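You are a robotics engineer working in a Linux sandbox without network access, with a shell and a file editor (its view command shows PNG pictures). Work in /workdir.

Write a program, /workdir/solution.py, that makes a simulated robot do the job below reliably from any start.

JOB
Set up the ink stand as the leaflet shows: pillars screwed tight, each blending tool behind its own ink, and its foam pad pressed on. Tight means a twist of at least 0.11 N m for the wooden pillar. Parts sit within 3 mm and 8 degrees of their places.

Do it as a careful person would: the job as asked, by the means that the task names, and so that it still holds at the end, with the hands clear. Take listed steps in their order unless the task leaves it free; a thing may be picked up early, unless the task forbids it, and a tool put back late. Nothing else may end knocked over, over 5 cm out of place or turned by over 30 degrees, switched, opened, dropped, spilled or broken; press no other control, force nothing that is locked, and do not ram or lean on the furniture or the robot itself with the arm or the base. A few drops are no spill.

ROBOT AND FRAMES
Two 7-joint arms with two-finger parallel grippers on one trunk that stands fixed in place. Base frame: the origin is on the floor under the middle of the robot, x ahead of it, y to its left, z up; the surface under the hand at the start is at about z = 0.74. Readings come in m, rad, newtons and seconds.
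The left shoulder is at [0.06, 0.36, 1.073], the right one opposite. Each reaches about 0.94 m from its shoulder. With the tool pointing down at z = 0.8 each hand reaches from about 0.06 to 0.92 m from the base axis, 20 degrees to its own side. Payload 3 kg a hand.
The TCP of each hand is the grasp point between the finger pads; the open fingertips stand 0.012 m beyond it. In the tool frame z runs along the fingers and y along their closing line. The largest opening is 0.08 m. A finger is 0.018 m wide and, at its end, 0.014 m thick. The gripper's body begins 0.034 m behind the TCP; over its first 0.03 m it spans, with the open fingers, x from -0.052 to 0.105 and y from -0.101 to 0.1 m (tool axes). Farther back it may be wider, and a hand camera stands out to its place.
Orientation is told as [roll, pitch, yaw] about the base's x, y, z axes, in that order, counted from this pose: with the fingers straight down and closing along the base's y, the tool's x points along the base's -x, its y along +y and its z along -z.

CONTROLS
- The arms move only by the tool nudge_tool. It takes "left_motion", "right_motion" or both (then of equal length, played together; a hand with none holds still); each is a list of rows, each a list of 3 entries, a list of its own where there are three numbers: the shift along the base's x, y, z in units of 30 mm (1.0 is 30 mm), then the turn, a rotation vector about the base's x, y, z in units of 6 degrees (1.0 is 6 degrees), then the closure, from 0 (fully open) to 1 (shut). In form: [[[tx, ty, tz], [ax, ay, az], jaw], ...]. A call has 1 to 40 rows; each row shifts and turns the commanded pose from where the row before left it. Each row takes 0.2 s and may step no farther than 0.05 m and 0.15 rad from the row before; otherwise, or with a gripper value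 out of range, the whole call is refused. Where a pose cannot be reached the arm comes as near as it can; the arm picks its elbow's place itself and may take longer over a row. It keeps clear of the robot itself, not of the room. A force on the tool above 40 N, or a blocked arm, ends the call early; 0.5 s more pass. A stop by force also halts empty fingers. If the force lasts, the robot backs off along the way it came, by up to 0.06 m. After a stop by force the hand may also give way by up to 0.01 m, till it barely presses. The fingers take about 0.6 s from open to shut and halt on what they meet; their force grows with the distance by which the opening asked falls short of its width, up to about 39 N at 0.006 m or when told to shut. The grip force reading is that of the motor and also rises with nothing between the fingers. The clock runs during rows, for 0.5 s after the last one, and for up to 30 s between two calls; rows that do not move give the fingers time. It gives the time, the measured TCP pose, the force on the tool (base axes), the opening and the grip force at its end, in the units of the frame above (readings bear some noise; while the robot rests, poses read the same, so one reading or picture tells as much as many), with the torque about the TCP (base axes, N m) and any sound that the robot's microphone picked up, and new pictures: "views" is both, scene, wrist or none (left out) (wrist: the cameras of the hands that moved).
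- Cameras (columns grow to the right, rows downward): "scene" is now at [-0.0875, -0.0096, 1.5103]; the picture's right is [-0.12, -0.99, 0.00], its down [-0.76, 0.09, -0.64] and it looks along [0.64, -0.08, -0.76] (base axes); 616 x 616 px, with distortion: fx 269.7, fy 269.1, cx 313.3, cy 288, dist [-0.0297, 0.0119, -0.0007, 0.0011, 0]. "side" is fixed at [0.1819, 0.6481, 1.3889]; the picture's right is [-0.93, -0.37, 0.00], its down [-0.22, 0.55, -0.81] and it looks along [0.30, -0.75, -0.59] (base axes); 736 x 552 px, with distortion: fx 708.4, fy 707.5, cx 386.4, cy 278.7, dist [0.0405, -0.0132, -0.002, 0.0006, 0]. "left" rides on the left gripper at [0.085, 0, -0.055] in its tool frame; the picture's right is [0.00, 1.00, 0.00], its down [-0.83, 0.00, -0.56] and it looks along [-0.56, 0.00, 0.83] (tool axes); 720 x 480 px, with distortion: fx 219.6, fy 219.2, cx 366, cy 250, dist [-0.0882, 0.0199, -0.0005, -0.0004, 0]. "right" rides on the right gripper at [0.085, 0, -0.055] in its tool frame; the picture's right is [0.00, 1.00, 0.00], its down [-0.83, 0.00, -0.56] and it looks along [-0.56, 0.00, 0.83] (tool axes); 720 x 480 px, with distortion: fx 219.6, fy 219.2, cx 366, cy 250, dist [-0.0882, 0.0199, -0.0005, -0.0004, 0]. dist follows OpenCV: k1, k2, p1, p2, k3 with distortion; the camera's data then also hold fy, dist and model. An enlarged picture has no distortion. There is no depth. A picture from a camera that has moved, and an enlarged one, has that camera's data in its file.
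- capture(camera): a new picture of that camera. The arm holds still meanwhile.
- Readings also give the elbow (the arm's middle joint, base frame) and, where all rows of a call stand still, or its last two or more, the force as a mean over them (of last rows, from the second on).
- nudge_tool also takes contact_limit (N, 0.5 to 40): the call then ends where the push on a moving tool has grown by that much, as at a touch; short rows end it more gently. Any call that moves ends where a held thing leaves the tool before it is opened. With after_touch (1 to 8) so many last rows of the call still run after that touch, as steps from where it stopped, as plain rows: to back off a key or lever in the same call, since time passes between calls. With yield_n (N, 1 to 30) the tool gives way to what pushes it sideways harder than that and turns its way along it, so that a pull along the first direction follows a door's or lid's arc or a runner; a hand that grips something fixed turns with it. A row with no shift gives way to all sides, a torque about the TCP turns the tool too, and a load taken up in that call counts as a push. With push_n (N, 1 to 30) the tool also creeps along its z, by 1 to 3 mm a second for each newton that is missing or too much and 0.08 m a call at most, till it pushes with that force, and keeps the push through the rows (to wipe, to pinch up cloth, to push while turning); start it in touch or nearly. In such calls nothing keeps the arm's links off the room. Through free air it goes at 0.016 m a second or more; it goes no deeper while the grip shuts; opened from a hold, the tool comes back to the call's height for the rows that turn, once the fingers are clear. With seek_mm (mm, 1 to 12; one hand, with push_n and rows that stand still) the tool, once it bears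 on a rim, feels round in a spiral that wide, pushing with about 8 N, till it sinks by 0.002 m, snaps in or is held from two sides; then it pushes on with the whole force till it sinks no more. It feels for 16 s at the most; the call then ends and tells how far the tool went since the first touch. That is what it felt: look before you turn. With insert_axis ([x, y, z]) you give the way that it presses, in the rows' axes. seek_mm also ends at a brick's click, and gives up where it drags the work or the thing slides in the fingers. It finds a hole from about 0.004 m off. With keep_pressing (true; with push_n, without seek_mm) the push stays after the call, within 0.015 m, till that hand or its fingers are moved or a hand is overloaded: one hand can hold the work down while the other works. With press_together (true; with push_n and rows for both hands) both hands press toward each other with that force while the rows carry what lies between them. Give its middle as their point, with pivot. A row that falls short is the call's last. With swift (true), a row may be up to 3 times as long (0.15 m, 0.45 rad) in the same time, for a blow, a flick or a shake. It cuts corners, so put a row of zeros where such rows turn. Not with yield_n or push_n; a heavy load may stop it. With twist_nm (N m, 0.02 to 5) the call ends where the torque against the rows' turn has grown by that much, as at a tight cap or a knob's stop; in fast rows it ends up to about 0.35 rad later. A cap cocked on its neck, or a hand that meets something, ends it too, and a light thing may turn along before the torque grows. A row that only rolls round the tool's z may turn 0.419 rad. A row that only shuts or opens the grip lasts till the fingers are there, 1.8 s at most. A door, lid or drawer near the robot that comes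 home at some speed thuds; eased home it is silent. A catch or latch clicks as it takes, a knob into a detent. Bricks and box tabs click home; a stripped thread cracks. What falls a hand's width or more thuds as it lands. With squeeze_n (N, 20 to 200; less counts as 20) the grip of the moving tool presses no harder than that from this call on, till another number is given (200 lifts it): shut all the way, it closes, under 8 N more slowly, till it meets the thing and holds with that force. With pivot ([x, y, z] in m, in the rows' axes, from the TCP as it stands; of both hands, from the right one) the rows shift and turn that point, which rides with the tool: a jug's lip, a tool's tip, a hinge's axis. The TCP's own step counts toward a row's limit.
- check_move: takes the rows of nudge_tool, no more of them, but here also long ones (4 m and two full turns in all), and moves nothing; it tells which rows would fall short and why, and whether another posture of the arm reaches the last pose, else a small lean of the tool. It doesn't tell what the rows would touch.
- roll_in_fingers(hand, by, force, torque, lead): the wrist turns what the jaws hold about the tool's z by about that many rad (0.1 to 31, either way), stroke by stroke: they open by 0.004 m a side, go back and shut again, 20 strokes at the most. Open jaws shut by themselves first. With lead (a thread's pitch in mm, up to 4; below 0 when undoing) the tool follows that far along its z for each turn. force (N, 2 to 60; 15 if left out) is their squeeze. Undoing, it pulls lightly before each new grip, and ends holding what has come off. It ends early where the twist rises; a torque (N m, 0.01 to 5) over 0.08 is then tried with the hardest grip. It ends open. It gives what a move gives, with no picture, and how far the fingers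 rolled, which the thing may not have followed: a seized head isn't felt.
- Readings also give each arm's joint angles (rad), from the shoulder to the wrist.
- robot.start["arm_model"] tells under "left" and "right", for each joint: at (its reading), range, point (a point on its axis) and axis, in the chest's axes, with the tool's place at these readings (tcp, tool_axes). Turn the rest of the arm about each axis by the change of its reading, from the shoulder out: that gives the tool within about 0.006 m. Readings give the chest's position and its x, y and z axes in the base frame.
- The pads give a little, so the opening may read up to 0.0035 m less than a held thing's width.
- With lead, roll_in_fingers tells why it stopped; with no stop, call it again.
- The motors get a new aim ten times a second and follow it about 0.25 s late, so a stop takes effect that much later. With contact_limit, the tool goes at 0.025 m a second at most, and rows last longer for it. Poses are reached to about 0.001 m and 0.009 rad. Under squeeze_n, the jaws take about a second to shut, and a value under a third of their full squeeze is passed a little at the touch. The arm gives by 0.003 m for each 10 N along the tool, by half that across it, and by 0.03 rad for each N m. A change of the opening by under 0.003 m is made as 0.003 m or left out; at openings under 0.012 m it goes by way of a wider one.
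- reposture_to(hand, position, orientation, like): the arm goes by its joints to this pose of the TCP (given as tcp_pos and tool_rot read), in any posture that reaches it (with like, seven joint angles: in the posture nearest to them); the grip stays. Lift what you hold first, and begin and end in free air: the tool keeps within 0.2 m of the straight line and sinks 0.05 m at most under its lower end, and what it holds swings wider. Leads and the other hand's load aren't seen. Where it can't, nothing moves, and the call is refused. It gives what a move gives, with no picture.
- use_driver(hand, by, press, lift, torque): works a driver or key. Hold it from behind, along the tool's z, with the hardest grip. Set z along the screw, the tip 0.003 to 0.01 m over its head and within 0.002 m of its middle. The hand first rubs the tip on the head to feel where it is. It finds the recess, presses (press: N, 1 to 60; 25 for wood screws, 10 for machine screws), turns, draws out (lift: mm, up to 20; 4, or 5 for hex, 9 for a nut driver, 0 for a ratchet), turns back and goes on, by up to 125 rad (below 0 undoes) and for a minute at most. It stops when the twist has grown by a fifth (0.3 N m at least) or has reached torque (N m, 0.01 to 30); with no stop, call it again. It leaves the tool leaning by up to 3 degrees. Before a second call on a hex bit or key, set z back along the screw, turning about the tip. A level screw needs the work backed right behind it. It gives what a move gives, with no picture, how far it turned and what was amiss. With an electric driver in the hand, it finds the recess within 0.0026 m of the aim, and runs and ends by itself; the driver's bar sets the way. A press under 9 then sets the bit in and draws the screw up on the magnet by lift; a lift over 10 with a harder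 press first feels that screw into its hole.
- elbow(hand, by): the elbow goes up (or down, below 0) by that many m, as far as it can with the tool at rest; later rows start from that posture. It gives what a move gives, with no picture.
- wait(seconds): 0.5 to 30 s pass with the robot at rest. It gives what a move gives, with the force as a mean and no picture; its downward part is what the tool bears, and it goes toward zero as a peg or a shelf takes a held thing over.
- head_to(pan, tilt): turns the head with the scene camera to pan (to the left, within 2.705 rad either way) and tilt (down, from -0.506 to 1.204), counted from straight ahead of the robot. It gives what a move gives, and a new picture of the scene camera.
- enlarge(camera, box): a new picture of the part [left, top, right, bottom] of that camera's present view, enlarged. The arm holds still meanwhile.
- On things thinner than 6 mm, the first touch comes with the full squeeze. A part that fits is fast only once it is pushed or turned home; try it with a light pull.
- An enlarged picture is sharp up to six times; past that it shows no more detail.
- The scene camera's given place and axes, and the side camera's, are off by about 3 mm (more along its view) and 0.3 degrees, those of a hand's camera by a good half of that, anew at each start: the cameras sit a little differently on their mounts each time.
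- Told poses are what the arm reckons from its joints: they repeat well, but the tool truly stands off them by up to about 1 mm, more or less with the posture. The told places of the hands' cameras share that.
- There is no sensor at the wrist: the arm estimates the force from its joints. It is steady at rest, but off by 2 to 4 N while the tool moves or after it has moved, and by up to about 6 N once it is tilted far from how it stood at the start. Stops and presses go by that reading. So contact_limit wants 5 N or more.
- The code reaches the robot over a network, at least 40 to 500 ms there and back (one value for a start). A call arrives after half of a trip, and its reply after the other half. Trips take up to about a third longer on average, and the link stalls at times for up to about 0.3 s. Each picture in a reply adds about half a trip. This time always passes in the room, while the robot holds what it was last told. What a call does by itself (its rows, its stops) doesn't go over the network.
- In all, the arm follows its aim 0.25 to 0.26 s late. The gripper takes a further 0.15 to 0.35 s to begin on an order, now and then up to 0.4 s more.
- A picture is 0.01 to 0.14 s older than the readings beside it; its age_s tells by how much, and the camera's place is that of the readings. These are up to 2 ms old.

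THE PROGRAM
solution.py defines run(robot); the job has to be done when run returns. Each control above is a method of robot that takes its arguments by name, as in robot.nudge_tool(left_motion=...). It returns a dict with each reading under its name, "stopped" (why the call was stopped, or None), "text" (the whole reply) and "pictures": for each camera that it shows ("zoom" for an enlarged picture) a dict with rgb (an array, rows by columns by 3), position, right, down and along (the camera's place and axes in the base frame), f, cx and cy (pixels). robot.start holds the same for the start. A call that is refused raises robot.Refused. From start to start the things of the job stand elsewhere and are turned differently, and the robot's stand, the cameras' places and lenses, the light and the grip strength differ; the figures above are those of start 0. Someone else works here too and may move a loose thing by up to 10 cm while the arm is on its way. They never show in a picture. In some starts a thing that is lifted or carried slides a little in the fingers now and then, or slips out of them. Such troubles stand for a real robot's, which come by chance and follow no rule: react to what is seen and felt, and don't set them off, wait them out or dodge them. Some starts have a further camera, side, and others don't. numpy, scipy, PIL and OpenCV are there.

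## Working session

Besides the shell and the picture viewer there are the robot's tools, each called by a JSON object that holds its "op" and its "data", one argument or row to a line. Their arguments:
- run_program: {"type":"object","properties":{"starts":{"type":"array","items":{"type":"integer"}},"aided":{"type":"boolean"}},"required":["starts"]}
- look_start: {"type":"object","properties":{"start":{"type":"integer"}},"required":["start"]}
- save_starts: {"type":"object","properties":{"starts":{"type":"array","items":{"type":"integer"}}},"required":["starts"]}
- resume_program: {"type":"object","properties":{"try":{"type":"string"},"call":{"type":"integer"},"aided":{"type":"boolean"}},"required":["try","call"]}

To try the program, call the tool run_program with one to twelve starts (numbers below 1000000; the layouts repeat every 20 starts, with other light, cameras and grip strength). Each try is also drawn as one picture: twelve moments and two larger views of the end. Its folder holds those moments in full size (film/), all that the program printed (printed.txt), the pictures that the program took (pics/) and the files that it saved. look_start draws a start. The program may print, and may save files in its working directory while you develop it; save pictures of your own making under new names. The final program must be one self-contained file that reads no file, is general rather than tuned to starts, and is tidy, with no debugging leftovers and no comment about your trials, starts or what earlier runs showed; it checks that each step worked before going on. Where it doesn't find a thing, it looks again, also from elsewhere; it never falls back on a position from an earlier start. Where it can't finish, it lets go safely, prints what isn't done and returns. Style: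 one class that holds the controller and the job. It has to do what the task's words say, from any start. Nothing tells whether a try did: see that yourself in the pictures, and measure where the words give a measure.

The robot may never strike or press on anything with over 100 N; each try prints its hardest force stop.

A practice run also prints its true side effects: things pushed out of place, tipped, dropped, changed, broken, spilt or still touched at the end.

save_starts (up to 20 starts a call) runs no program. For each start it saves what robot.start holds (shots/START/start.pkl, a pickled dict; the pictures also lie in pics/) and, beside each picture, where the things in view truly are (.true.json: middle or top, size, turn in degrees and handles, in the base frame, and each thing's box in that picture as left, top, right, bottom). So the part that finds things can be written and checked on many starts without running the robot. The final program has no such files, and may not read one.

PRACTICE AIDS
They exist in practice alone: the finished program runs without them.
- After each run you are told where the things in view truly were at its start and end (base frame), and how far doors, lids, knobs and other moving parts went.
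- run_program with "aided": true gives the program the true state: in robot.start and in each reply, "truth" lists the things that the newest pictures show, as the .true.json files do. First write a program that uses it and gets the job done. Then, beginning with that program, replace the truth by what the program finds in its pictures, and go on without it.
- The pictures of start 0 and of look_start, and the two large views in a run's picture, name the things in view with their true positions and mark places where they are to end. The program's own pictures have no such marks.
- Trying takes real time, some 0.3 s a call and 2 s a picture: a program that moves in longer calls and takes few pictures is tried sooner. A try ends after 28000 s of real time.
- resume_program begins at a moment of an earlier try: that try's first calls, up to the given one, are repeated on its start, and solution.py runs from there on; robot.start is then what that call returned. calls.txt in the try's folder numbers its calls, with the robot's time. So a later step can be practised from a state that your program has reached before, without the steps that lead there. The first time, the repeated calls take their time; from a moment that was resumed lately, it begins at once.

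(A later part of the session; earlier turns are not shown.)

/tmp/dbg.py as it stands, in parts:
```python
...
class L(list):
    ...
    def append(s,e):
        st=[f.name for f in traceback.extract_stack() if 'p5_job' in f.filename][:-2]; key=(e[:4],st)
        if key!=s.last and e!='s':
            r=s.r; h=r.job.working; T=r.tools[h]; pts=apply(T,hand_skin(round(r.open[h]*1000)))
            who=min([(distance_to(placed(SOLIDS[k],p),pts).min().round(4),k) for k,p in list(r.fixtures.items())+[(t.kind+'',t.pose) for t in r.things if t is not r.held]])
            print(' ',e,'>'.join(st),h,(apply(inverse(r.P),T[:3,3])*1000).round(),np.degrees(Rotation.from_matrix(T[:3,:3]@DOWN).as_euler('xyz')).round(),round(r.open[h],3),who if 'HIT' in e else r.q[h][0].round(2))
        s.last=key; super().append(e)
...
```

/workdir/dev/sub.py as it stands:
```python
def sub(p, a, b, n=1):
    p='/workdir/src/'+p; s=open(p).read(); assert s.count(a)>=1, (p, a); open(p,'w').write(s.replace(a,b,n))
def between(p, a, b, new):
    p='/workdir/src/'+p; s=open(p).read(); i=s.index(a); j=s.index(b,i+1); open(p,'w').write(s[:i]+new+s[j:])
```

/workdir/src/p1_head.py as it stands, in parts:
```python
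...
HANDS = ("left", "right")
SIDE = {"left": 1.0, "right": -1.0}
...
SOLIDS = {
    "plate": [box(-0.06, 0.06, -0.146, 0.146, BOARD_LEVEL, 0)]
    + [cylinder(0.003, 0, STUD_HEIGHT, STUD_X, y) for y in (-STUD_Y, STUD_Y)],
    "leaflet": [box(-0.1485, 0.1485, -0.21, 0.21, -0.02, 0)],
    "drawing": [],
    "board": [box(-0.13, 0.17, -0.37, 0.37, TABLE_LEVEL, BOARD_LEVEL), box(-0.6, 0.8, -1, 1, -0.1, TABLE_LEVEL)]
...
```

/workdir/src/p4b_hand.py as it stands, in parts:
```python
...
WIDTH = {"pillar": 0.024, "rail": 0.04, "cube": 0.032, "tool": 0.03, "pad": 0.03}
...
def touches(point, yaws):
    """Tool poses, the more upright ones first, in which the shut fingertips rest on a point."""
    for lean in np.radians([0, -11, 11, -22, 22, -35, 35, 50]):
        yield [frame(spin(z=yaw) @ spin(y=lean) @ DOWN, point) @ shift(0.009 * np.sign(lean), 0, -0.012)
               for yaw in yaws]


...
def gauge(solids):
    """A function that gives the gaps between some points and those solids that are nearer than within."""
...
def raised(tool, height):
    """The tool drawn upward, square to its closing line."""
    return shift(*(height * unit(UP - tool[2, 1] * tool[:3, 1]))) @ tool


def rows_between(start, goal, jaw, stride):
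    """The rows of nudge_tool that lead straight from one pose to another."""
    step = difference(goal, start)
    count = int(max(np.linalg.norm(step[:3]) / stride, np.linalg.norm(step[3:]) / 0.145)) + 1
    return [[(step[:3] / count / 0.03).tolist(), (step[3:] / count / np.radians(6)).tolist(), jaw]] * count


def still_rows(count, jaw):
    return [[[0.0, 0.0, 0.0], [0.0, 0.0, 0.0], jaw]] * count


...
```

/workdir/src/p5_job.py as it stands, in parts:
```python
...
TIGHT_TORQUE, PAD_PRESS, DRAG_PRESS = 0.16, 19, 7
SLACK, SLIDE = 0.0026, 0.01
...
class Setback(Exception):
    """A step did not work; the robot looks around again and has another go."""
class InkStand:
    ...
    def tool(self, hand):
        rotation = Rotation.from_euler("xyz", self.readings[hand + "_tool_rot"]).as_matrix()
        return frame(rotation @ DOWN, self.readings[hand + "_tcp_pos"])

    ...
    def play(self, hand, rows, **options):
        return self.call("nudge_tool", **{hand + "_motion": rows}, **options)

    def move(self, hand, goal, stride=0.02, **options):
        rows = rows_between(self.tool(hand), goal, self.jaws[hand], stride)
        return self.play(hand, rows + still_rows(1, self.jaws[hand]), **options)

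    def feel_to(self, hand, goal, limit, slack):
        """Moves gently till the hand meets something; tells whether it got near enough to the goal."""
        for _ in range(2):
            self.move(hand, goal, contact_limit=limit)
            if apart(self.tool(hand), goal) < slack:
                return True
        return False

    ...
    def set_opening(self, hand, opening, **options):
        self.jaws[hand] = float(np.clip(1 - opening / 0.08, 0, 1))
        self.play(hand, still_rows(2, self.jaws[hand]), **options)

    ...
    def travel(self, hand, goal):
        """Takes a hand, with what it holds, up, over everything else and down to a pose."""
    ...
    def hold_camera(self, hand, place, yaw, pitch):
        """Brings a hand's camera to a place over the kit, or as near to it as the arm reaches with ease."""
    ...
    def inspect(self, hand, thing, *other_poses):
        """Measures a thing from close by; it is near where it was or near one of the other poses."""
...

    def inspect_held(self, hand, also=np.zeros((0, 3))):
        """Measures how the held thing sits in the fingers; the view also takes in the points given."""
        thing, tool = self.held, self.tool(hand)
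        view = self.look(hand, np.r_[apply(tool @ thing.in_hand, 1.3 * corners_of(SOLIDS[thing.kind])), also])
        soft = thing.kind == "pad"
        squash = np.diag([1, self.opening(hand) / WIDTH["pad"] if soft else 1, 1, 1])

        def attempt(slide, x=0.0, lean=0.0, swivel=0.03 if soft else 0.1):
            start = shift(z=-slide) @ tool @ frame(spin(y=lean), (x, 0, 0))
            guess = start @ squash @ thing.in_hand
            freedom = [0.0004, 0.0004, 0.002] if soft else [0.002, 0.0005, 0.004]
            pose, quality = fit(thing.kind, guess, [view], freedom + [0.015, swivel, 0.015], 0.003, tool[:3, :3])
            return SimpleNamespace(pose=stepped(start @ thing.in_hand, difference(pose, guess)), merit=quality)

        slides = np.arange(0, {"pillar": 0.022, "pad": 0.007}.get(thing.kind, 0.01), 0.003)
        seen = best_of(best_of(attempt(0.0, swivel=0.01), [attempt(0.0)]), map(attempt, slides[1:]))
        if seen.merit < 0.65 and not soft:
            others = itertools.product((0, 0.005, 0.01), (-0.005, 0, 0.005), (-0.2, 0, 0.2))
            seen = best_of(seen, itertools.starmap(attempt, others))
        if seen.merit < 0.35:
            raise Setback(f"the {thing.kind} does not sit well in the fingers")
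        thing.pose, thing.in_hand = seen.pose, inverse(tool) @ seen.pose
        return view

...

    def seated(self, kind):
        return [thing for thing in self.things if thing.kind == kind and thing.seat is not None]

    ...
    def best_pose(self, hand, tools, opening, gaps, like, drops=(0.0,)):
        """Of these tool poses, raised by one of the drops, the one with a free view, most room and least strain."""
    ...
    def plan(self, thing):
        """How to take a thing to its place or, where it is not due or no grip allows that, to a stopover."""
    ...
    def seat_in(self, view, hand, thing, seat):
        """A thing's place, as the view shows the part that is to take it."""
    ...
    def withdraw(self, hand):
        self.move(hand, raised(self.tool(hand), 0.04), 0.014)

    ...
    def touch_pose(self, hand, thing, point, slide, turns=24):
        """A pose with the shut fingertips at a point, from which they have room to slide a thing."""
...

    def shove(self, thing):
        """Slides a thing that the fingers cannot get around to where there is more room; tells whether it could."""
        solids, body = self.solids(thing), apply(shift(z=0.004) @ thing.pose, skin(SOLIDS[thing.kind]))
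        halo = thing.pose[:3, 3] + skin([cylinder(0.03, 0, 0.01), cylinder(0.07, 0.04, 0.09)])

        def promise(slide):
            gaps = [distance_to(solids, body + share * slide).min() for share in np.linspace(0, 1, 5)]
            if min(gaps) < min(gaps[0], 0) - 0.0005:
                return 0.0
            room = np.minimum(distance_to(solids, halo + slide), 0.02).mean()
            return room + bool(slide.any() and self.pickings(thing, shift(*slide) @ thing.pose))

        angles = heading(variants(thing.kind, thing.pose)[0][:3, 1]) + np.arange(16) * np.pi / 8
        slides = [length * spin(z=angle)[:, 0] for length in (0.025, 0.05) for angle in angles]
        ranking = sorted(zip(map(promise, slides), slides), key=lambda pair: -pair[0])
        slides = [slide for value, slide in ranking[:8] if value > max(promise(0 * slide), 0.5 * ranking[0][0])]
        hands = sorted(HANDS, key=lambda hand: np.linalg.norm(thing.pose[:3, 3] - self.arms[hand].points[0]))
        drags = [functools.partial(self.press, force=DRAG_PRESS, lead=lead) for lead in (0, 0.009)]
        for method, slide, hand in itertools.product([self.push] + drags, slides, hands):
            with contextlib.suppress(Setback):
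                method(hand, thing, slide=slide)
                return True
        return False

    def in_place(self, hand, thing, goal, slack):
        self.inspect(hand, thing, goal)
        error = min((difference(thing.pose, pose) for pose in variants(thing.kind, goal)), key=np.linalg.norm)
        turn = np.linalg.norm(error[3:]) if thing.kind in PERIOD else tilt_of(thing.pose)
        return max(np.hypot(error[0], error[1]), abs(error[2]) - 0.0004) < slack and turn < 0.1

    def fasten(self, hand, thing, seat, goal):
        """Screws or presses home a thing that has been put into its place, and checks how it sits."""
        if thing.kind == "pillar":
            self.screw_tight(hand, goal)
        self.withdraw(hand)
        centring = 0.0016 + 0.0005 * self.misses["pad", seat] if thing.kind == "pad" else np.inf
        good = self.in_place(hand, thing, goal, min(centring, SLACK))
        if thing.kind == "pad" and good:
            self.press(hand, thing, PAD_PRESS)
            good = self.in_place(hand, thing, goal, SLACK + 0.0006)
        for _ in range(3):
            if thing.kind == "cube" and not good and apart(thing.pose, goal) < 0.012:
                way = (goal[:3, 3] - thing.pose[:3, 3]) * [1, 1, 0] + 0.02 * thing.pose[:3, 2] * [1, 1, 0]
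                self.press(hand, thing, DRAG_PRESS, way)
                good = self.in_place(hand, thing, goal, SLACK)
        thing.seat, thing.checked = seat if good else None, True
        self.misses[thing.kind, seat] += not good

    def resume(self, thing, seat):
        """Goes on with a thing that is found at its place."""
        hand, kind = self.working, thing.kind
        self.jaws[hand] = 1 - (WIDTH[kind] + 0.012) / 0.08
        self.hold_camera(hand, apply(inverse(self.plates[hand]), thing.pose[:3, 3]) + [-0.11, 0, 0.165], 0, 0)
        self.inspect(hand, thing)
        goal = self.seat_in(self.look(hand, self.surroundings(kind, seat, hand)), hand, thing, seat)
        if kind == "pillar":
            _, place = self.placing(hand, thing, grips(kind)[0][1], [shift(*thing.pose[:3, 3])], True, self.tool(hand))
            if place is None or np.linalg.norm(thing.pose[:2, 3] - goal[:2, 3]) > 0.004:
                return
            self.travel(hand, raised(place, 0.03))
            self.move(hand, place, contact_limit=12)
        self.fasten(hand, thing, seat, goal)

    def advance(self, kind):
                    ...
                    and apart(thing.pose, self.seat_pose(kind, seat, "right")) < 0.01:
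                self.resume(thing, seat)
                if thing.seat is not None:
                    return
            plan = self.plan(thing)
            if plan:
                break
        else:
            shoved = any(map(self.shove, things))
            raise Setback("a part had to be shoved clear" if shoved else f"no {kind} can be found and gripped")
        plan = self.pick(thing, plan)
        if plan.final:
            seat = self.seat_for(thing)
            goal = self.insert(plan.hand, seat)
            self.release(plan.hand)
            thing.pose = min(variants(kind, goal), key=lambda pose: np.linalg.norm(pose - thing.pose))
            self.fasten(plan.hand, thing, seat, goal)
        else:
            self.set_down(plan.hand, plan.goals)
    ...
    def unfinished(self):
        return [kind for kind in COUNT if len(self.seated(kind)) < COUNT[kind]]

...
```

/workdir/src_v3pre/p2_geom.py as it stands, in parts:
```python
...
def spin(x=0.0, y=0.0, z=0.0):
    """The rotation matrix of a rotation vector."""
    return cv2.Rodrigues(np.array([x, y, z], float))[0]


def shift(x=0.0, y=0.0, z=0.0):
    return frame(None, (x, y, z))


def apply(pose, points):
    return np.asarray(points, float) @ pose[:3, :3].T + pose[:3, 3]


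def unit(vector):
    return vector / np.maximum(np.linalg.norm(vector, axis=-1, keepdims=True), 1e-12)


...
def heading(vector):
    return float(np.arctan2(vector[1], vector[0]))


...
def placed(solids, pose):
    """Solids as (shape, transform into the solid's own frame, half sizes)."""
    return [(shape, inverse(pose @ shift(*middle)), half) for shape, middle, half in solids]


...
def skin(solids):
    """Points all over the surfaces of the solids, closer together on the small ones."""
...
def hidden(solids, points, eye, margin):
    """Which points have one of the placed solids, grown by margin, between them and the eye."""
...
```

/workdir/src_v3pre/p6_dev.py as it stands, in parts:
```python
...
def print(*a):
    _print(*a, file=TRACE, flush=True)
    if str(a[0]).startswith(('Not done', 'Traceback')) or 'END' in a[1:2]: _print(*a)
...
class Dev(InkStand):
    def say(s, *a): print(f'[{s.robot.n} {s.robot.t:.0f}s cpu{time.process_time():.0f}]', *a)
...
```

```bash
cd /workdir && cat src/p6_dev.py; cat dev/x_drop.py; cat dev/build.py; ls -d */ ; ls runs 2>/dev/null | tail -30
```

```text
# ---- DEV ONLY
import pickle, time, traceback
np.set_printoptions(precision=4, suppress=True, linewidth=200)
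TRACE = open('trace.txt', 'w')
_print = print
def print(*a):
    _print(*a, file=TRACE, flush=True)
    if str(a[0]).startswith(('Not done', 'Traceback')) or 'END' in a[1:2]: _print(*a)
def mm(v): return np.round(np.asarray(v) * 1000, 1).tolist()
def dg(v): return np.round(np.degrees(v), 1).tolist()
def show(p): return f"{mm(p[:3,3])} tilt {dg(tilt_of(p))} yaw {dg(heading(p[:3,0]))}"
def showt(p): return f"{mm(p[:3,3])} rpy {dg(Rotation.from_matrix(p[:3,:3]@DOWN).as_euler('xyz'))}"
class Spy:
    def __init__(s, robot): s.r = robot; s.start = robot.start; s.Refused = robot.Refused; s.n = 0; s.truth = {}; s.t = 0
    def __getattr__(s, name):
        def f(**k):
            r = getattr(s.r, name)(**k); s.n += 1; s.t = r.get('time', s.t)
            for t in r.get('truth') or []: s.truth[t['name']] = t
            if r.get('stopped'): print(f'  [{s.n}] {name} stopped:', r['stopped'][:170].split('; the comm')[0], *([r.get(h + x) for h in HANDS if h + '_motion' in k for x in ('_tcp_pos', '_joint angles', '_contact_force')] if 'as much as' not in r['stopped'] else []))
            if name == 'check_move' and 'every row' not in r['text']: print(f'  [{s.n}] check:', r['text'][:200].replace('\n', ' '))
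            if name == 'roll_in_fingers': print(f'  [{s.n}] rolled', {a: b for a, b in r.items() if 'roll' in a or 'stroke' in a}, r[k['hand'] + '_tcp_pos'], r[k['hand'] + '_wrist_torque'])
            for a in r:
                if ('sound' in a or 'heard' in a) and r[a]: print(f'  [{s.n}] SOUND', r[a])
            if 'push_n' in k: h = 'left' if 'left_motion' in k else 'right'; print(f'  [{s.n}] pushed', r[h + '_tcp_pos'], r[h + '_contact_force'], r.get(h + '_mean force'))
            return r
        return f
class Dev(InkStand):
    def say(s, *a): print(f'[{s.robot.n} {s.robot.t:.0f}s cpu{time.process_time():.0f}]', *a)
    def err(s, thing):
        c = [(np.linalg.norm(d), d, n, t) for n, t in s.robot.truth.items() if thing.kind in n for d in [apply(thing.pose, [0, 0, -.026 * (thing.kind == 'tool')]) - t['centre']]]
        if not c: return ''
        _, d, n, t = min(c, key=lambda x: x[0]); return f"| {n.split()[0]} err {mm(d)} t{t['tilt']}"
    def look(s, camera, points):
        v = super().look(camera, points); s.lastview = v
        s.log[s.robot.n] = dict(pose=v.pose, f=v.f, middle=v.middle, gains=s.gains[camera], screens=list(v.screens), camera=camera, tool=s.tool(camera) if camera in HANDS else None, fixtures=dict(s.fixtures), things=[dict(vars(t)) for t in s.things], truth=dict(s.robot.truth))
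        return v
    def calibrate(s, hand):
        super().calibrate(hand); s.say('cal', hand, show(s.plates[hand]), mm(difference(s.mounts[hand], CAMERA_MOUNT)))
    def survey(s):
        super().survey(); s.say('survey', 'rack' in s.fixtures and mm((inverse(s.fixtures['plate']) @ s.fixtures['rack'])[:3, 3]))
        for t in s.things:
            if t.seat is None: print('    ', t.kind, round(t.merit, 2), t.hue and round(float(t.hue)), show(t.pose), s.err(t))
    def plan(s, thing):
        p = super().plan(thing)
        s.say('plan', thing.kind, s.seat_for(thing), p and f'{p.hand} cost {p.cost:.1f} final {p.final} open {p.opening:.3f} pick {showt(p.pick)} place {showt(p.place)}'); return p
    def inspect(s, hand, thing, *a):
        try: super().inspect(hand, thing, *a)
        finally: s.say('inspect', thing.kind, round(LAST[0].merit, 2), thing.hue and round(float(thing.hue)), show(thing.pose), s.err(thing))
    def inspect_held(s, hand, *a):
        before = s.held.in_hand; MERITS.clear()
        try: return super().inspect_held(hand, *a)
        finally: d = difference(s.held.in_hand, before); s.say('held', s.held.kind, np.round([MERITS[0], max(MERITS)], 2) if MERITS else None, 'open', s.opening(hand), 'change', mm(d[:3]), dg(d[3:]), s.err(s.held))
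    def measure_seat(s, hand, seat):
        g = super().measure_seat(hand, seat); s.say('seat shift', mm(difference(g, s.seat_pose(s.held.kind, seat, hand))), 'q', round(QS[0], 2)); return g
    def settle(s, hand, goal, *a):
        n = s.robot.n; super().settle(hand, goal, *a); s.say('settled', s.robot.n - n, mm(difference(s.tool(hand), goal)))
    def release(s, hand):
        s.say('release at', show(s.tool(hand) @ s.held.in_hand), s.readings[hand + '_contact_force'], s.readings[hand + '_joint angles']); super().release(hand)
    def in_place(s, hand, thing, goal, slack):
        ok = super().in_place(hand, thing, goal, slack); s.say('IN PLACE' if ok else 'NOT IN PLACE', thing.kind, mm(thing.pose[:3, 3] - goal[:3, 3]), dg(tilt_of(thing.pose))); return ok
    def resume(s, thing, seat): s.say('RESUME', thing.kind, seat); super().resume(thing, seat)
    def touch_pose(s, hand, thing, point, slide, *yaws):
        p = super().touch_pose(hand, thing, point, slide, *yaws)
        if slide.any(): s.say('Note', 'PUSH' if yaws else 'DRAG', hand, thing.kind, mm(apply(inverse(s.plates[hand]), thing.pose[:3, 3])), dg(tilt_of(thing.pose)), 'by', mm(slide))
        return p
    def review(s):
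        s.say('REVIEW'); SEEN.clear()
        try: super().review()
        finally: s.say('reviewed', [(round(r.merit, 2), round(1000 * apart(r.pose, g), 1)) for g, r in SEEN])
    def advance(s, kind):
        s.states[s.robot.n] = pickle.dumps({k: v for k, v in vars(s).items() if k not in ('robot', 'log', 'states', 'lastview', 'readings', 'lenses')} | dict(readings={k: v for k, v in s.readings.items() if k != 'pictures'}, lenses={c: dict(l, rgb=np.empty(l['rgb'].shape[:2] + (0,))) for c, l in s.lenses.items()}))
        s.say('ADVANCE', kind)
        if kind == STOP_AT: raise KeyError('stop')
        super().advance(kind)
LAST, MERITS, QS, SEEN = [None], [], [0], []
_sighting, _judged, _fit = sighting, judged, fit
def sighting(*a, **k): LAST[0] = _sighting(*a, **k); SEEN.append((a[1], LAST[0])); return LAST[0]
def fit(*a, **k): r = _fit(*a, **k); QS[0] = r[1]; MERITS.append(r[1]); return r
PULL = False
def report(d):
    spy = d.robot; spy.capture(camera='scene'); T = spy.truth
    P = np.array([t for t in spy.r.start['truth'] if 'rail' in t['name']][0]['centre']) + [-.13, 0, .004] if not STATE else d.plates['right'][:3, 3]
    errs = {}
    for n, t in T.items():
        kind = next((k for k in COUNT if k in n), None)
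        if kind in (None, 'pillar'): continue
        seat = 0 if kind == 'rail' else d.order.index(n.split()[0])
        e = t['centre'] - (P + (inverse(d.plates['right']) @ d.seat_pose(kind, seat, 'right'))[:3, 3] - UP * .026 * (kind == 'tool'))
        errs.setdefault(kind, []).append(round(float(np.linalg.norm(e)) * 1000, 1) + 100 * (t['tilt'] > 4))
    d.say('END', 'true errors', errs)
    if PULL: gentle_pull(d)
def gentle_pull(d):
    out = []; spy = d.robot; T = spy.truth; hand = 'left'
    for thing in d.seated('pad'):
        name = d.order[thing.seat]; get = lambda: np.array([[T[name + k]['yaw'], 1000 * T[name + k]['centre'][2]] for k in (' foam pad', ' blending tool')])
        d.jaws[hand] = 1 - .04 / .08
        for k in range(2):
            _, place = d.placing(hand, thing, grips('pad')[0][1], [thing.pose], False, d.tool(hand)); place = shift(z=.0015) @ place
            if not k: d.travel(hand, raised(place, .03), 1); d.inspect(hand, thing)
        a = get(); d.move(hand, place, contact_limit=10); d.settle(hand, place)
        d.set_opening(hand, .026); d.move(hand, stepped(place, np.r_[0, 0, .005, 0, 0, .26])); spy.capture(camera=hand)
        b = (get() - a).round().astype(int); out.append(f'{name} turn {b[:,0]} lift {b[:,1]}')
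        d.move(hand, shift(z=.0005) @ place); d.set_opening(hand, .04); d.withdraw(hand)
    d.use(None); d.say('END', '; '.join(out))
def run(robot):
    spy = Spy(robot)
    if STATE: spy.start = dict(robot.start, pictures={})
    d = Dev(spy); d.log, d.states = {}, {}
    if STATE:
        import base64, zlib
        vars(d).update(pickle.loads(zlib.decompress(base64.b64decode(STATE)))); spy.n = STATE_N
    try: d.run()
    except Exception: print(traceback.format_exc()[-900:])
    d.say('END', d.unfinished())
    try:
        if spy.truth: report(d)
    except Exception: print(traceback.format_exc()[-500:])
    pickle.dump((d.log, d.states), open('log.pkl', 'wb'))
_insert = Dev.insert
def insert(s, hand, seat):
    kind = s.held.kind
    if not hasattr(s, 'rng'): s.rng = np.random.default_rng(int(1e6 * abs(s.plates['right'][0, 3])) + SEED); s.todo = list(INJECT)
    if kind in s.todo and (s.rng.random() < .6 or len(s.free_seats(kind)) <= s.todo.count(kind)) and not getattr(s, 'just', None) == (kind, len(s.free_seats(kind))):
        s.todo.remove(kind); s.just = kind, len(s.free_seats(kind)); a = s.rng.uniform(.1, 1)
        _, place = s.placing(hand, s.held, inverse(s.held.in_hand), [s.seat_pose(kind, seat, hand)], True, s.tool(hand)); place = shift(z=ENTRY[kind] + SLIDE) @ place
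        points = np.r_[hand_skin(40), apply(s.held.in_hand, skin(SOLIDS[kind]))]
        sw = next_sweep(s.arms[hand], s.readings[hand + '_joint angles'], np.array([s.tool(hand), place]), TABLE_Z, 9, points, gauge(s.solids(s.held)))
        q0 = follow(s.arms[hand], np.array([s.readings[hand + '_joint angles']]), sw.start[None])[0]
        s.travel(hand, forward(s.arms[hand], q0 * (1 - a) + a * sw.posture)[0][0])
        s.say('Note INJECT', kind, round(a, 2), mm(apply(inverse(s.plates[hand]), (s.tool(hand) @ s.held.in_hand)[:3, 3])))
        s.set_opening(hand, WIDTH[kind] + .006); s.play(hand, still_rows(3, s.jaws[hand]))
        raise Setback('injected')
    return _insert(s, hand, seat)
Dev.insert = insert
"""build.py [final] [stop=kind] [state=run:call] [set=CODE]"""
import sys, glob, pickle, base64, zlib
args = dict(a.split('=', 1) if '=' in a else (a, 1) for a in sys.argv[1:])
files = sorted(glob.glob('/workdir/src/p[1-5]*.py'))
s = ''.join(open(f).read() for f in files)
if 'final' not in args:
    s += open('/workdir/src/p6_dev.py').read() + f"STOP_AT = {args.get('stop')!r}\nSTATE = None\n"
    if 'state' in args:
        run, n = args['state'].split(':'); st = pickle.load(open(f'/workdir/runs/{run}/log.pkl', 'rb'))[1][int(n)]
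        s += f"STATE_N = {n}\nSTATE = {base64.b64encode(zlib.compress(st))!r}\n"
    s += args.get('set', '').replace(';', '\n') + '\n'
    if 'extra' in args: s += open(args['extra']).read()
compile(s, 'solution.py', 'exec'); open('/workdir/solution.py', 'w').write(s); print(files, len(s.splitlines()), 'lines')
data/
dev/
pics/
runs/
shots/
src/
src_v1/
src_v2/
src_v3pre/
start0/
018_start15
019_start15
019_start19
019_start24
019_start28
020_start20
020_start27
020_start28
020_start33
020_start36
020_start38
021_start22
021_start25
021_start27
021_start33
021_start34
021_start37
022_start42
022_start45
022_start50
022_start54
023_start21
023_start23
023_start26
023_start29
023_start31
023_start35
024_start29
025_start29
026_start29
```

```bash
cd /workdir && diff -r src_v3pre src
```

```text
diff -r src_v3pre/p1_head.py src/p1_head.py
52,53c52,53
<     + [box(0.103, 0.157, y - 0.008, y + 0.008, BOARD_LEVEL, -0.003) for y in (-0.06, 0.06)]
<     + [box(0.034 * i, 0.068 * i, 0.122 * j, 0.155 * j, BOARD_LEVEL, -0.004) for i in (-1, 1) for j in (-1, 1)],
---
>     + [box(0.103, 0.157, y - 0.008, y + 0.008, BOARD_LEVEL, -0.007) for y in (-0.06, 0.06)]
>     + [box(0.034 * i, 0.068 * i, 0.122 * j, 0.155 * j, BOARD_LEVEL, -0.007) for i in (-1, 1) for j in (-1, 1)],
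112c112
< INKS = {"red": (-10, 13), "brown": (17, 31), "yellow": (39, 56), "green": (66, 150), "blue": (205, 250)}
---
> INKS = {"red": (-10, 11), "brown": (17, 31), "yellow": (39, 56), "green": (66, 150), "blue": (205, 250)}
diff -r src_v3pre/p4_find.py src/p4_find.py
131c131
<         return 5.0 if hue is None else outside(hue, INKS[ink]) + 0.01 * abs(hue - np.mean(INKS[ink]))
---
>         return 2.0 if hue is None else outside(hue, INKS[ink]) + 0.01 * abs(hue - np.mean(INKS[ink]))
134,135c134,135
<                key=lambda names: sum(min(m, 15) for m in map(misfit, hues, names)))
<     return [ink if misfit(hue, ink) < 10 else None for hue, ink in zip(hues, best)]
---
>                key=lambda names: sum(min(m, 4) for m in map(misfit, hues, names)))
>     return [ink if misfit(hue, ink) < 4 else None for hue, ink in zip(hues, best)]
diff -r src_v3pre/p4b_hand.py src/p4b_hand.py
18c18
<     "rail": [(0, [0], (0, 0), 0.005), (0.5, [0], (0, 0), 0.0098), (4, [0], (0, 0), 0.012), (6, [0], (0, 0), 0.0132)]
---
>     "rail": [(0, [0], (0, 0), 0.005), (0.5, [0], (0, 0), 0.0098)]
diff -r src_v3pre/p5_job.py src/p5_job.py
10a11
> WAY_DOWN = np.linspace(0, 0.1, 5)
106c107
<                 stopped = self.move(hand, goal, 0.045)
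---
>                 stopped = self.move(hand, goal, contact_limit=15)
384c385
<                 room, way = gaps(apply(pose, points), 0.008), [raised(pose, height) for height in (0.025, 0.05)]
---
>                 room, way = gaps(apply(pose, points), 0.008), [shift(z=z) @ raised(pose, 0.025) for z in WAY_DOWN]
```

```bash
cd /workdir && cat > /tmp/hues.py <<'EOF'
import re,glob,collections,numpy as np
H=collections.defaultdict(list)
for f in sorted(glob.glob('runs/0[12]*/trace.txt')):
    if int(f.split('/')[1][:3])<14: continue
    for l in open(f):
        m=re.search(r'(inspect )?(cube|tool|pad) ([\d.]+) (-?\d+) \[.*\| (\w+) err \[([-\d., ]+)\]',l)
        if m and np.abs([float(x) for x in m[6].split(',')]).max()<6 and float(m[3])>.55:
            H[m[5],m[2],bool(m[1])].append(int(m[4]))
for k in sorted(H): print(k,len(H[k]),np.percentile(H[k],[0,2,50,98,100]).round())
EOF
python /tmp/hues.py
```

```text
('blue', 'cube', False) 154 [209. 215. 221. 227. 230.]
('blue', 'cube', True) 76 [220. 220. 222. 224. 231.]
('blue', 'pad', False) 203 [218. 219. 220. 221. 223.]
('blue', 'pad', True) 79 [219. 219. 220. 221. 221.]
('blue', 'tool', False) 202 [219. 222. 227. 239. 245.]
('blue', 'tool', True) 52 [221. 221. 228. 236. 238.]
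('brown', 'cube', False) 143 [17. 18. 23. 32. 43.]
('brown', 'cube', True) 70 [15. 17. 23. 25. 26.]
('brown', 'pad', False) 203 [22. 23. 24. 25. 25.]
('brown', 'pad', True) 83 [23. 23. 25. 27. 28.]
('brown', 'tool', False) 202 [23. 24. 27. 30. 31.]
('brown', 'tool', True) 52 [20. 20. 24. 27. 27.]
('green', 'cube', False) 129 [ 83. 116. 126. 136. 138.]
('green', 'cube', True) 72 [113. 116. 123. 131. 132.]
('green', 'pad', False) 202 [117. 119. 125. 130. 130.]
('green', 'pad', True) 85 [111. 113. 123. 127. 128.]
('green', 'tool', False) 199 [65. 69. 80. 91. 95.]
('green', 'tool', True) 52 [ 75.  76. 102. 125. 130.]
('red', 'cube', False) 160 [-4. -3.  0.  4.  7.]
('red', 'cube', True) 73 [-4. -3.  1.  2.  2.]
('red', 'pad', False) 202 [-1. -1.  0.  1.  2.]
('red', 'pad', True) 76 [-1. -1.  1.  3.  3.]
('red', 'tool', False) 202 [ 6.  7. 10. 13. 14.]
('red', 'tool', True) 52 [ 1.  1.  5.  9. 10.]
('yellow', 'cube', False) 139 [41. 45. 47. 50. 51.]
('yellow', 'cube', True) 81 [44. 44. 45. 47. 48.]
('yellow', 'pad', False) 200 [45. 45. 46. 49. 51.]
('yellow', 'pad', True) 79 [44. 44. 46. 47. 47.]
('yellow', 'tool', False) 199 [39. 39. 41. 42. 42.]
('yellow', 'tool', True) 52 [41. 41. 42. 44. 44.]
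```

```bash
cd /workdir && grep -n -A4 "PUSH" runs/026_start29/trace.txt | cut -c1-230 | head -70
```

```text
311:[858 1672s cpu346] Note PUSH left cube [-29.5, 109.8, 16.6] 90.6 by [-36.6, 45.0, 0.0]
312-  [865] nudge_tool stopped: stopped in row 3 (left hand): the force on the tool changed by as much as was asked
313-  [866] nudge_tool stopped: stopped in row 2 (left hand): the force on the tool changed by as much as was asked
314-Setback: a part had to be shoved clear
315-[899 1760s cpu410] survey [95.2, 278.4, 44.0]
--
348:[942 1852s cpu505] Note PUSH left cube [-30.8, 112.2, 16.9] 90.8 by [-35.2, 46.1, 0.0]
349-  [952] nudge_tool stopped: stopped in row 3 (left hand): the force on the tool changed by as much as was asked
350-  [953] nudge_tool stopped: stopped in row 2 (left hand): the force on the tool changed by as much as was asked
351-Setback: a part had to be shoved clear
352-[984 1939s cpu576] survey [94.8, 278.4, 44.0]
--
368:[984 1939s cpu599] Note PUSH left cube [-31.4, 114.3, 16.5] 89.4 by [-36.5, 45.1, 0.0]
369-  [994] nudge_tool stopped: stopped in row 3 (left hand): the force on the tool changed by as much as was asked
370-  [995] nudge_tool stopped: stopped in row 2 (left hand): the force on the tool changed by as much as was asked
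371-Setback: a part had to be shoved clear
372-[1028 2031s cpu662] survey [94.5, 278.2, 44.0]
```

```bash
cd /workdir && ls runs/026_start29 | head; grep -E "^ *(86[0-9]|95[0-4])\b" runs/026_start29/calls.txt | cut -c1-400
```

```text
calls.txt
film
film.png
log.pkl
pics
printed.txt
solution.py
trace.txt
860 1704.6 s nudge_tool
861 1706.9 s reposture_to
862 1708.0 s nudge_tool
863 1710.4 s reposture_to
864 1711.9 s nudge_tool
865 1713.9 s nudge_tool
866 1715.2 s nudge_tool
867 1716.6 s nudge_tool
868 1718.3 s nudge_tool
869 1719.4 s nudge_tool
950 1894.7 s reposture_to
951 1896.0 s nudge_tool
952 1898.0 s nudge_tool
953 1899.3 s nudge_tool
954 1900.8 s nudge_tool
```

```bash
cd /workdir && cat > /tmp/e2.py <<'EOF'
from sub import *
between('p5_job.py', "    def touch_pose(", "    def shove(", '''    def touch_pose(self, hand, thing, point, slide, turns=24, also=()):
        """A pose with the shut fingertips at a point, from which they have room to slide a thing, or None."""
        gaps = gauge([(shape, into @ shift(*share * slide), half)
                      for shape, into, half in self.solids(thing) for share in (0, 0.5, 1)] + list(also))
        groups = touches(point, heading(slide) + np.arange(turns) * 2 * np.pi / turns)
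        poses = (self.best_pose(hand, tools, 0, gaps, self.tool(hand), (0, 0.003))[1] for tools in groups)
        return next((pose for pose in poses if pose is not None), None)

    def press(self, hand, thing, force, slide=np.zeros(3), lead=0.0):
        """Presses on the top of a thing with the shut fingertips, dragging it if asked to; tells whether it did."""
        top = np.r_[thing.pose[:2, 3], apply(thing.pose, skin(SOLIDS[thing.kind]))[:, 2].max() + 0.001]
        pose = self.touch_pose(hand, thing, top + lead * unit(slide), slide)
        if pose is None:
            return False
        self.set_opening(hand, 0, squeeze_n=200)
        self.travel(hand, shift(z=0.008) @ pose)
        idle = self.readings[hand + "_contact_force"][2]
        self.move(hand, shift(z=-0.007) @ pose, contact_limit=6)
        rows = rows_between(pose, shift(*slide) @ pose, 1.0, 0.003) + still_rows(8, 1.0)
        self.play(hand, rows, push_n=force)
        felt = self.readings[hand + "_contact_force"][2] - idle
        self.withdraw(hand)
        self.set_opening(hand, WIDTH[thing.kind] + 0.012)
        if felt < force - DRAG_PRESS:
            raise Setback(f"the {thing.kind} did not take the press")
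        return True

    def push(self, hand, thing, slide):
        """Pushes a thing along from behind with the shut fingertips; tells whether there was room to try."""
        way, body = unit(slide), apply(thing.pose, skin(SOLIDS[thing.kind]))
        point = np.r_[thing.pose[:2, 3], body[:, 2].min() + 0.002]
        point += (((body - point) @ way).min() - 0.02) * way
        pose = self.touch_pose(hand, thing, point, slide + 0.008 * way, 4 if thing.kind == "pad" else 24,
                               placed(SOLIDS[thing.kind], thing.pose))
        if pose is None:
            return False
        self.set_opening(hand, 0, squeeze_n=200)
        self.travel(hand, raised(pose, 0.03))
        if self.feel_to(hand, pose, 8, 0.003):
            self.feel_to(hand, shift(*slide + 0.008 * way) @ pose, 8, 0.003)
        self.withdraw(hand)
        return True

''')
between('p5_job.py', "        hands = sorted(HANDS, key=lambda hand: np.linalg.norm(thing.pose", "    def in_place(", '''        methods = [self.push] + [functools.partial(self.press, force=DRAG_PRESS, lead=lead) for lead in (0, 0.009)]
        return any(method(hand, thing, slide=slide)
                   for method, slide, hand in itertools.product(methods, slides, self.hands_near(thing)))

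    def make_room(self, things):
        """Takes a closer look at things that seem impossible to grip, and shoves one clear if they are."""
        for thing in things:
            self.study(self.hands_near(thing)[0], thing)
            if self.plan(thing):
                return
            if self.shove(thing):
                raise Setback(f"the {thing.kind} had to be shoved clear")
        raise Setback(f"no {self.unfinished()[0]} can be found and gripped")

''')
sub('p5_job.py', '''            shoved = any(map(self.shove, things))
            raise Setback("a part had to be shoved clear" if shoved else f"no {kind} can be found and gripped")
''', '''            self.make_room(things)
            return
''')
sub('p5_job.py', '''            self.press(hand, thing, PAD_PRESS)
            good = self.in_place(hand, thing, goal, SLACK + 0.0006)
''', '''            good = self.press(hand, thing, PAD_PRESS) and self.in_place(hand, thing, goal, SLACK + 0.0006)
''')
sub('p5_job.py', '''                self.press(hand, thing, DRAG_PRESS, way)
                good = self.in_place(hand, thing, goal, SLACK)
''', '''                good = self.press(hand, thing, DRAG_PRESS, way) and self.in_place(hand, thing, goal, SLACK)
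''')
sub('p5_job.py', '''        self.jaws[hand] = 1 - (WIDTH[kind] + 0.012) / 0.08
        self.hold_camera(hand, apply(inverse(self.plates[hand]), thing.pose[:3, 3]) + [-0.11, 0, 0.165], 0, 0)
        self.inspect(hand, thing)
        goal = self.seat_in(''', '''        self.study(hand, thing)
        goal = self.seat_in(''')
sub('p5_job.py', '''    def inspect_held(self''', '''    def study(self, hand, thing):
        """Measures a thing from a safe height, from a side where little is in the way of the camera."""
        plate, solids = self.plates[hand], self.solids(thing)
        body = apply(shift(z=0.01) @ thing.pose, skin(SOLIDS[thing.kind][:1]))
        places = {yaw: apply(inverse(plate), thing.pose[:3, 3]) + spin(z=np.radians(yaw)) @ [-0.11, 0, 0.165]
                  for yaw in SIDE[hand] * np.array([0, -45, 45, -90, -130])}
        yaw = min(places, key=lambda yaw: hidden(solids, body, apply(plate, places[yaw]), 0).mean() + abs(yaw) / 300)
        self.jaws[hand] = 1 - (WIDTH[thing.kind] + 0.012) / 0.08
        self.hold_camera(hand, places[yaw], yaw, 0)
        self.inspect(hand, thing)

    def inspect_held(self''')
sub('p5_job.py', '''    def seated(self, kind):''', '''    def hands_near(self, thing):
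        return sorted(HANDS, key=lambda hand: np.linalg.norm(thing.pose[:3, 3] - self.arms[hand].points[0]))

    def seated(self, kind):''')
sub('p6_dev.py', "        if slide.any(): s.say(", "        if slide.any() and p is not None: s.say(")
EOF
PYTHONPATH=dev python /tmp/e2.py && cat dev/mock.py dev/t_drop.py
```

```text
"""mock.py slip_probability seeds... : runs the job on a kinematic stand-in with perfect sight and random drops"""
import sys,time,io,traceback; sys.path.insert(0,'/workdir/dev')
import lib
from lib import *
from multiprocessing import Pool
class Robot:
    class Refused(Exception): pass
    def __init__(s,seed,slip):
        s.rng=np.random.default_rng(seed); s.slip=slip; s.events=[]; s.n=0
        s.fixtures,s.things,T=pickle.load(open(f'/workdir/data/{seed%20}/world.pkl','rb')); s.P=s.fixtures['plate']; s.fixtures['rack']=s.P@shift(.095,.279,.044)
        for t in s.things:
            if t.kind in('cube','tool','pad'):
                n=min((n for n in T if t.kind in n),key=lambda n:np.linalg.norm(T[n]['centre'][:2]-t.pose[:2,3])); t.hue=np.mean(INKS[n.split()[0]])
            t.pose=unsunk(t.kind,frame(None,t.pose[:3,3]) if t.kind in('tool','pad') else levelled(t.pose),s.solids(t))
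        s.tools={h:frame(DOWN,(.42,.52*SIDE[h],1.08)) for h in HANDS}; s.open=dict.fromkeys(HANDS,.08); s.held=None; s.force=0
        S=pickle.load(open('/workdir/shots/0/start.pkl','rb')); s.arms={h:arm_of(S,h) for h in HANDS}; s.q={h:easy_postures(s.arms[h],s.tools[h][None]) for h in HANDS}; s.sweeps=0; s.t=0
        s.start=dict(S,**s.reply()); s.start['pictures']={}
    def solids(s,*without): return [x for k,p in list(s.fixtures.items())+[(t.kind,t.pose) for t in s.things if not any(t is w for w in without)] for x in placed(SOLIDS[k],p)]
    def reply(s,stopped=None):
        r=dict(stopped=stopped); s.n+=1
        for h in HANDS: r.update({h+'_tcp_pos':s.tools[h][:3,3].tolist(),h+'_tool_rot':Rotation.from_matrix(s.tools[h][:3,:3]@DOWN).as_euler('xyz').tolist(),h+'_opening':s.open[h],h+'_contact_force':[0,0,s.force],h+'_joint angles':s.q[h][0].tolist()})
        return r
    def drop(s,t):
        rests=[r for r in USUAL_RESTS[t.kind]*2+OTHER_RESTS.get(t.kind,[]) if (t.kind,r[0]) in (('rail',0),('pillar',np.pi/2),('tool',1.42),('cube',0),('cube',np.pi/2),('cube',np.pi),('pad',0),('pad',np.pi),('pad',np.pi/2))]
        for k in range(3000):
            R=spin(z=s.rng.uniform(0,6.3) if t.kind!='rail' else s.rng.normal()*.2)@spin(y=rests[s.rng.integers(len(rests))][0]); p=t.pose[:3,3]+s.rng.normal(size=3)*(.02+k*.0001)
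            g=[x for k,q in s.fixtures.items() for x in placed(SOLIDS[k][:2],q)]; p[2]=surface_under(g,p[None])[0]+foot_depth(t.kind,R)
            if distance_to(s.solids(t),apply(frame(R,p),skin(SOLIDS[t.kind]))).min()>-.0005: break
        t.pose=frame(R,p); s.events.append(f'drop {t.kind} {(apply(inverse(s.P),p)*1000).round().astype(int).tolist()} t{np.degrees(tilt_of(t.pose)):.0f} h{np.degrees(heading(t.pose[:3,2])):.0f}')
    def nudge_tool(s,left_motion=None,right_motion=None,push_n=0,contact_limit=None,**k):
        h='left' if left_motion else 'right'; rows=left_motion or right_motion; assert len(rows)<=40; s.force=push_n
        for d,r,jaw in rows:
            step=np.r_[np.array(d)*.03,np.radians(6)*np.array(r)]; assert np.linalg.norm(step[:3])<=.05 and np.linalg.norm(step[3:])<=.15 and 0<=jaw<=1
            T=s.tools[h]=stepped(s.tools[h],step); want=.08*(1-jaw); s.t+=.2+.7/len(rows)
            s.q[h]=follow(s.arms[h],s.q[h],T[None])[0]; over=np.maximum(s.arms[h].limits[0]-s.q[h][0],s.q[h][0]-s.arms[h].limits[1])
            if over.max()>0: s.events.append(f'LIMIT{over.argmax()+1}:{over.max():.2f}')
            near=min(s.things,key=lambda t:distance_to(placed(SOLIDS[t.kind],t.pose),apply(T,[[0,0,.009]]))[0])
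            gap=distance_to(placed(SOLIDS[near.kind],near.pose),apply(T,[[0,0,.009]]))[0]
            if s.held and s.held.hand==h:
                t=s.held; t.pose=T@t.grip
                if want>WIDTH[t.kind]:
                    s.held=None; s.open[h]=want
                    for seat in range(COUNT[t.kind]):
                        g=s.job.seat_pose(t.kind,seat,h)
                        if np.linalg.norm((g-t.pose)[:2,3])<.002 and tilt_of(t.pose)<.1: t.pose[2,3]=g[2,3]; break
                    else:
                        a=tilt_of(t.pose); b=min({'tool':[1.42,0,np.pi],'pad':[0,np.pi/2,np.pi] if abs(a-np.pi/2)<.3 else [0,np.pi]}.get(t.kind,[0,np.pi/2,np.pi]),key=lambda x:abs(x-a))
                        t.pose=stepped(t.pose,np.r_[0,0,0,unit(np.cross(UP,t.pose[:3,2]))*(b-a)]); t.pose[2,3]=surface_under(s.solids(t),t.pose[None,:3,3])[0]+(.0075 if (t.kind,b)==('tool',0) else foot_depth(t.kind,t.pose[:3,:3]))
                elif np.linalg.norm(step[:2])>.01 and s.rng.random()<s.slip and sum('drop' in e for e in s.events)<3:
                    s.held=None; s.open[h]=0; s.drop(t); return s.reply('the held thing left the tool')
            elif want<.02 and s.open[h]>WIDTH[near.kind] and gap<.002: s.held=near; near.hand=h; near.grip=inverse(T)@near.pose; s.open[h]=WIDTH[near.kind]-.001
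            else:
                s.open[h]=want
                if push_n and gap<.012: near.pose=shift(*step[:2])@near.pose
            if not contact_limit and not push_n and np.abs(step).max()>0:
                d=distance_to(s.solids(s.held,near if gap<.012 else None),apply(T,hand_skin(round(s.open[h]*1000)))).min()
                if d<-.001: s.events.append(f'HIT{d*1000:.0f}')
        return s.reply()
    def reposture_to(s,hand,position,orientation,like):
        h=hand; way=np.linspace(s.q[h][0],like,25); tools=forward(s.arms[h],way)[0]; P=tools[:,:3,3]; u=unit(P[-1]-P[0]); s.sweeps+=1; s.t+=1+1.6*np.abs(way[-1]-way[0]).max()
        if np.linalg.norm(np.cross(P-P[0],u),axis=1).max()>.19 or P[:,2].min()<min(P[0,2],P[-1,2])-.045: s.events.append('refused'); raise s.Refused('no way')
        s.q[h]=way[-1:]; s.tools[h]=frame(Rotation.from_euler('xyz',orientation).as_matrix()@DOWN,position); assert np.abs(s.tools[h]-tools[-1]).max()<.003
        if s.held:
            t=s.held; t.pose=s.tools[h]@t.grip
            if s.rng.random()<6*s.slip and sum('drop' in e for e in s.events)<3:
                t.pose=tools[s.rng.integers(25)]@t.grip; s.held=None; s.open[h]=0; s.drop(t); return s.reply('the held thing left the tool')
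        return s.reply()
    def roll_in_fingers(s,**k): return s.reply('torque asked')
class Job(InkStand):
    def look(s,camera,points): return SimpleNamespace(screens=[],pose=np.eye(4))
    def find_kit(s): s.fixtures=dict(s.robot.fixtures); s.plates=dict.fromkeys(HANDS,s.robot.P); s.order='brown blue green red yellow'.split()
    def survey(s):
        for h in HANDS: s.overviews(h)
        s.surveys+=1; s.things=[t for t in s.things if t.seat is not None]
        s.things+=[SimpleNamespace(kind=t.kind,pose=t.pose.copy(),hue=t.hue,seat=None,merit=1,checked=False) for t in s.robot.things if not any(o.kind==t.kind and apart(o.pose,t.pose)<.005 for o in s.things)]
    def set_down(s,*a): s.robot.events.append('s'); super().set_down(*a)
def patch(r):
    def seen(kind,guess,*a,**k):
        t=min((t for t in r.things if t.kind==kind),key=lambda t:apart(t.pose,guess)); squash=guess[:3,:3]@guess[:3,:3].T
        v=t.pose@frame(spin(z=heading((t.pose[:3,:3].T@guess[:3,:3])[:,0]))) if kind not in PERIOD else min(variants(kind,t.pose),key=lambda p:np.linalg.norm(p-guess))
        return SimpleNamespace(kind=kind,pose=v if np.allclose(squash,np.eye(3),atol=1e-3) else guess,merit=float(apart(t.pose,guess)<.012),quality=float(apart(t.pose,guess)<.012),hue=t.hue,seat=None)
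    lib.sighting=lib.judged=seen; lib.fit=lambda kind,guess,*a:(guess,1.0) if len(a)<4 else (lambda x:(x.pose,x.merit))(seen(kind,guess))
def job(seed):
    r=Robot(seed,float(sys.argv[1])); t0=time.time(); patch(r)
    j=r.job=Job(r); out=io.StringIO()
    try:
        with contextlib.redirect_stdout(out): j.run()
    except Exception: r.events.append(traceback.format_exc()[-500:])
    msgs=[m for m in dict.fromkeys(out.getvalue().splitlines()) if 'left the tool' not in m and 'Not done' not in m]
    return f"{seed} {'FAIL' if j.unfinished() else 'ok'} {time.time()-t0:.0f}s {r.n} calls {r.sweeps} sweeps {r.t:.0f}s: "+' '.join(r.events)[:600]+' '+' '.join(msgs)
if __name__=='__main__':
    with Pool(2) as p:
        for o in p.imap(job,map(int,sys.argv[2:])): print(o,flush=True)
"""t_drop.py kind tilt first count : one thing is dropped somewhere on its way; can the mock job recover it?"""
import sys; sys.path.insert(0,'/workdir/dev')
import mock
from mock import *
def setup(kind,tilt,seed):
    r=Robot(seed,0); j=r.job=Job(r); j.find_kit(); rng=r.rng; patch(r)
    for k in COUNT:
        L=[t for t in r.things if t.kind==k]; n=len(L) if k!=kind else rng.integers(len(L)); rng.shuffle(L)
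        for i,t in enumerate(L):
            g=j.seat_pose(k,i if k in('pillar','rail') else j.order.index(name_inks([t.hue])[0]),'right')
            if i<n: t.pose=g; j.things.append(SimpleNamespace(kind=k,pose=g,hue=t.hue,seat=i if k in('pillar','rail') else j.order.index(name_inks([t.hue])[0]),merit=1,checked=True))
            elif i==n: me,goal=t,g
        if k==kind: break
    for k in range(9999):
        a=rng.uniform(); p=me.pose[:3,3]*(1-a)+a*goal[:3,3]+rng.normal(size=3)*(.012 if tilt==0 else .035); R=spin(z=rng.uniform(0,6.3) if kind!='rail' else rng.normal()*.15)@spin(y=tilt)
        g=[x for n,q in r.fixtures.items() for x in placed(SOLIDS[n][:2 if n=='board' else 1],q)]; p[2]=surface_under(g,p[None])[0]+foot_depth(kind,R)
        if distance_to(r.solids(me),apply(frame(R,p),skin(SOLIDS[kind]))).min()>-.0005 and (tilt or surface_under(r.solids(me),p[None])[0]<p[2]): break
    me.pose=frame(R,p); j.overviews=lambda h:[]; j.working='right'; j.survey()
    j.me=min(j.things,key=lambda t:apart(t.pose,me.pose)); j.loose=lambda k:[j.me] if j.me.seat is None else []
    return r,j,me
def job3(a):
    r,j,me=setup(*a); d=lambda:f"{(apply(inverse(r.P),me.pose[:3,3])*1000).round().astype(int).tolist()}t{np.degrees(tilt_of(me.pose)):.0f}h{np.degrees(heading(me.pose[:3,2 if tilt_of(me.pose)%3>.2 else 0])):.0f}".replace(' ',''); out=[d()]
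    try:
        for k in range(10):
            try: j.moves+=1; j.advance(a[0])
            except Setback as e:
                if 'dragged' not in str(e) and 'no way' not in str(e): raise
                me.pose[2,3]=surface_under([x for n,q in r.fixtures.items() for x in placed(SOLIDS[n][:2 if n=='board' else 1],q)],me.pose[None,:3,3])[0]+foot_depth(a[0],me.pose[:3,:3]); j.me.pose=me.pose.copy(); j.let_go(); out.append('drag' if 'dragged' in str(e) else 'noway')
            if j.me.seat is not None: return a[2],k+1,[e for e in r.events if e!='s'][:3] and out+r.events[:4]
            out.append(d())
    except Setback as e: out.append(str(e).replace('can be found and gripped',''))
    return a[2],0,out[:6]
if __name__=='__main__':
    kind,tilt,first,count=sys.argv[1],eval(sys.argv[2]),int(sys.argv[3]),int(sys.argv[4]); N=[]
    with Pool(2) as p:
        for seed,n,out in p.imap(job3,[(kind,tilt,s) for s in range(first,first+count)]):
            N.append(n)
            if out and sum(x==0 for x in N)<=int(sys.argv[5] if len(sys.argv)>5 else 12): print(seed,n,*out,flush=True)
    print(kind,tilt,'moves needed (0 = failed):',np.bincount(N))
```

```bash
cd /workdir && sed -i 's/@ \[-0.11, 0, 0.165\]/@ [-0.11, 0, 0.187]/' src/p5_job.py && sed -i "s/'dragged'/'shoved'/g" dev/t_drop.py && export OMP_NUM_THREADS=1 && time python dev/mock.py 0 $(seq 0 19) | cut -c1-200
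```

```text
0 ok 46s 380 calls 61 sweeps 553s: s s 
1 ok 45s 370 calls 56 sweeps 536s: s s 
2 ok 42s 336 calls 49 sweeps 495s:  
3 ok 45s 355 calls 54 sweeps 528s: s 
4 ok 47s 381 calls 61 sweeps 569s: s s 
5 ok 41s 362 calls 57 sweeps 529s: s 
6 ok 45s 376 calls 59 sweeps 563s: s s 
7 ok 46s 371 calls 61 sweeps 545s: s 
8 ok 53s 411 calls 70 sweeps 592s: s s s 
9 ok 45s 336 calls 49 sweeps 487s:  
10 ok 58s 375 calls 59 sweeps 551s: s s 
11 ok 63s 383 calls 61 sweeps 554s: s s 
12 ok 56s 388 calls 64 sweeps 563s: s s 
13 ok 61s 395 calls 67 sweeps 582s: s s 
14 ok 39s 354 calls 57 sweeps 505s:  
15 ok 57s 388 calls 64 sweeps 583s: s s 
16 ok 54s 361 calls 56 sweeps 542s: s 
17 ok 73s 388 calls 64 sweeps 567s: s s 
18 ok 50s 407 calls 72 sweeps 592s: s s 
19 ok 48s 368 calls 60 sweeps 546s: s 
real	8m49.849s
user	15m3.297s
sys	0m0.425s
```

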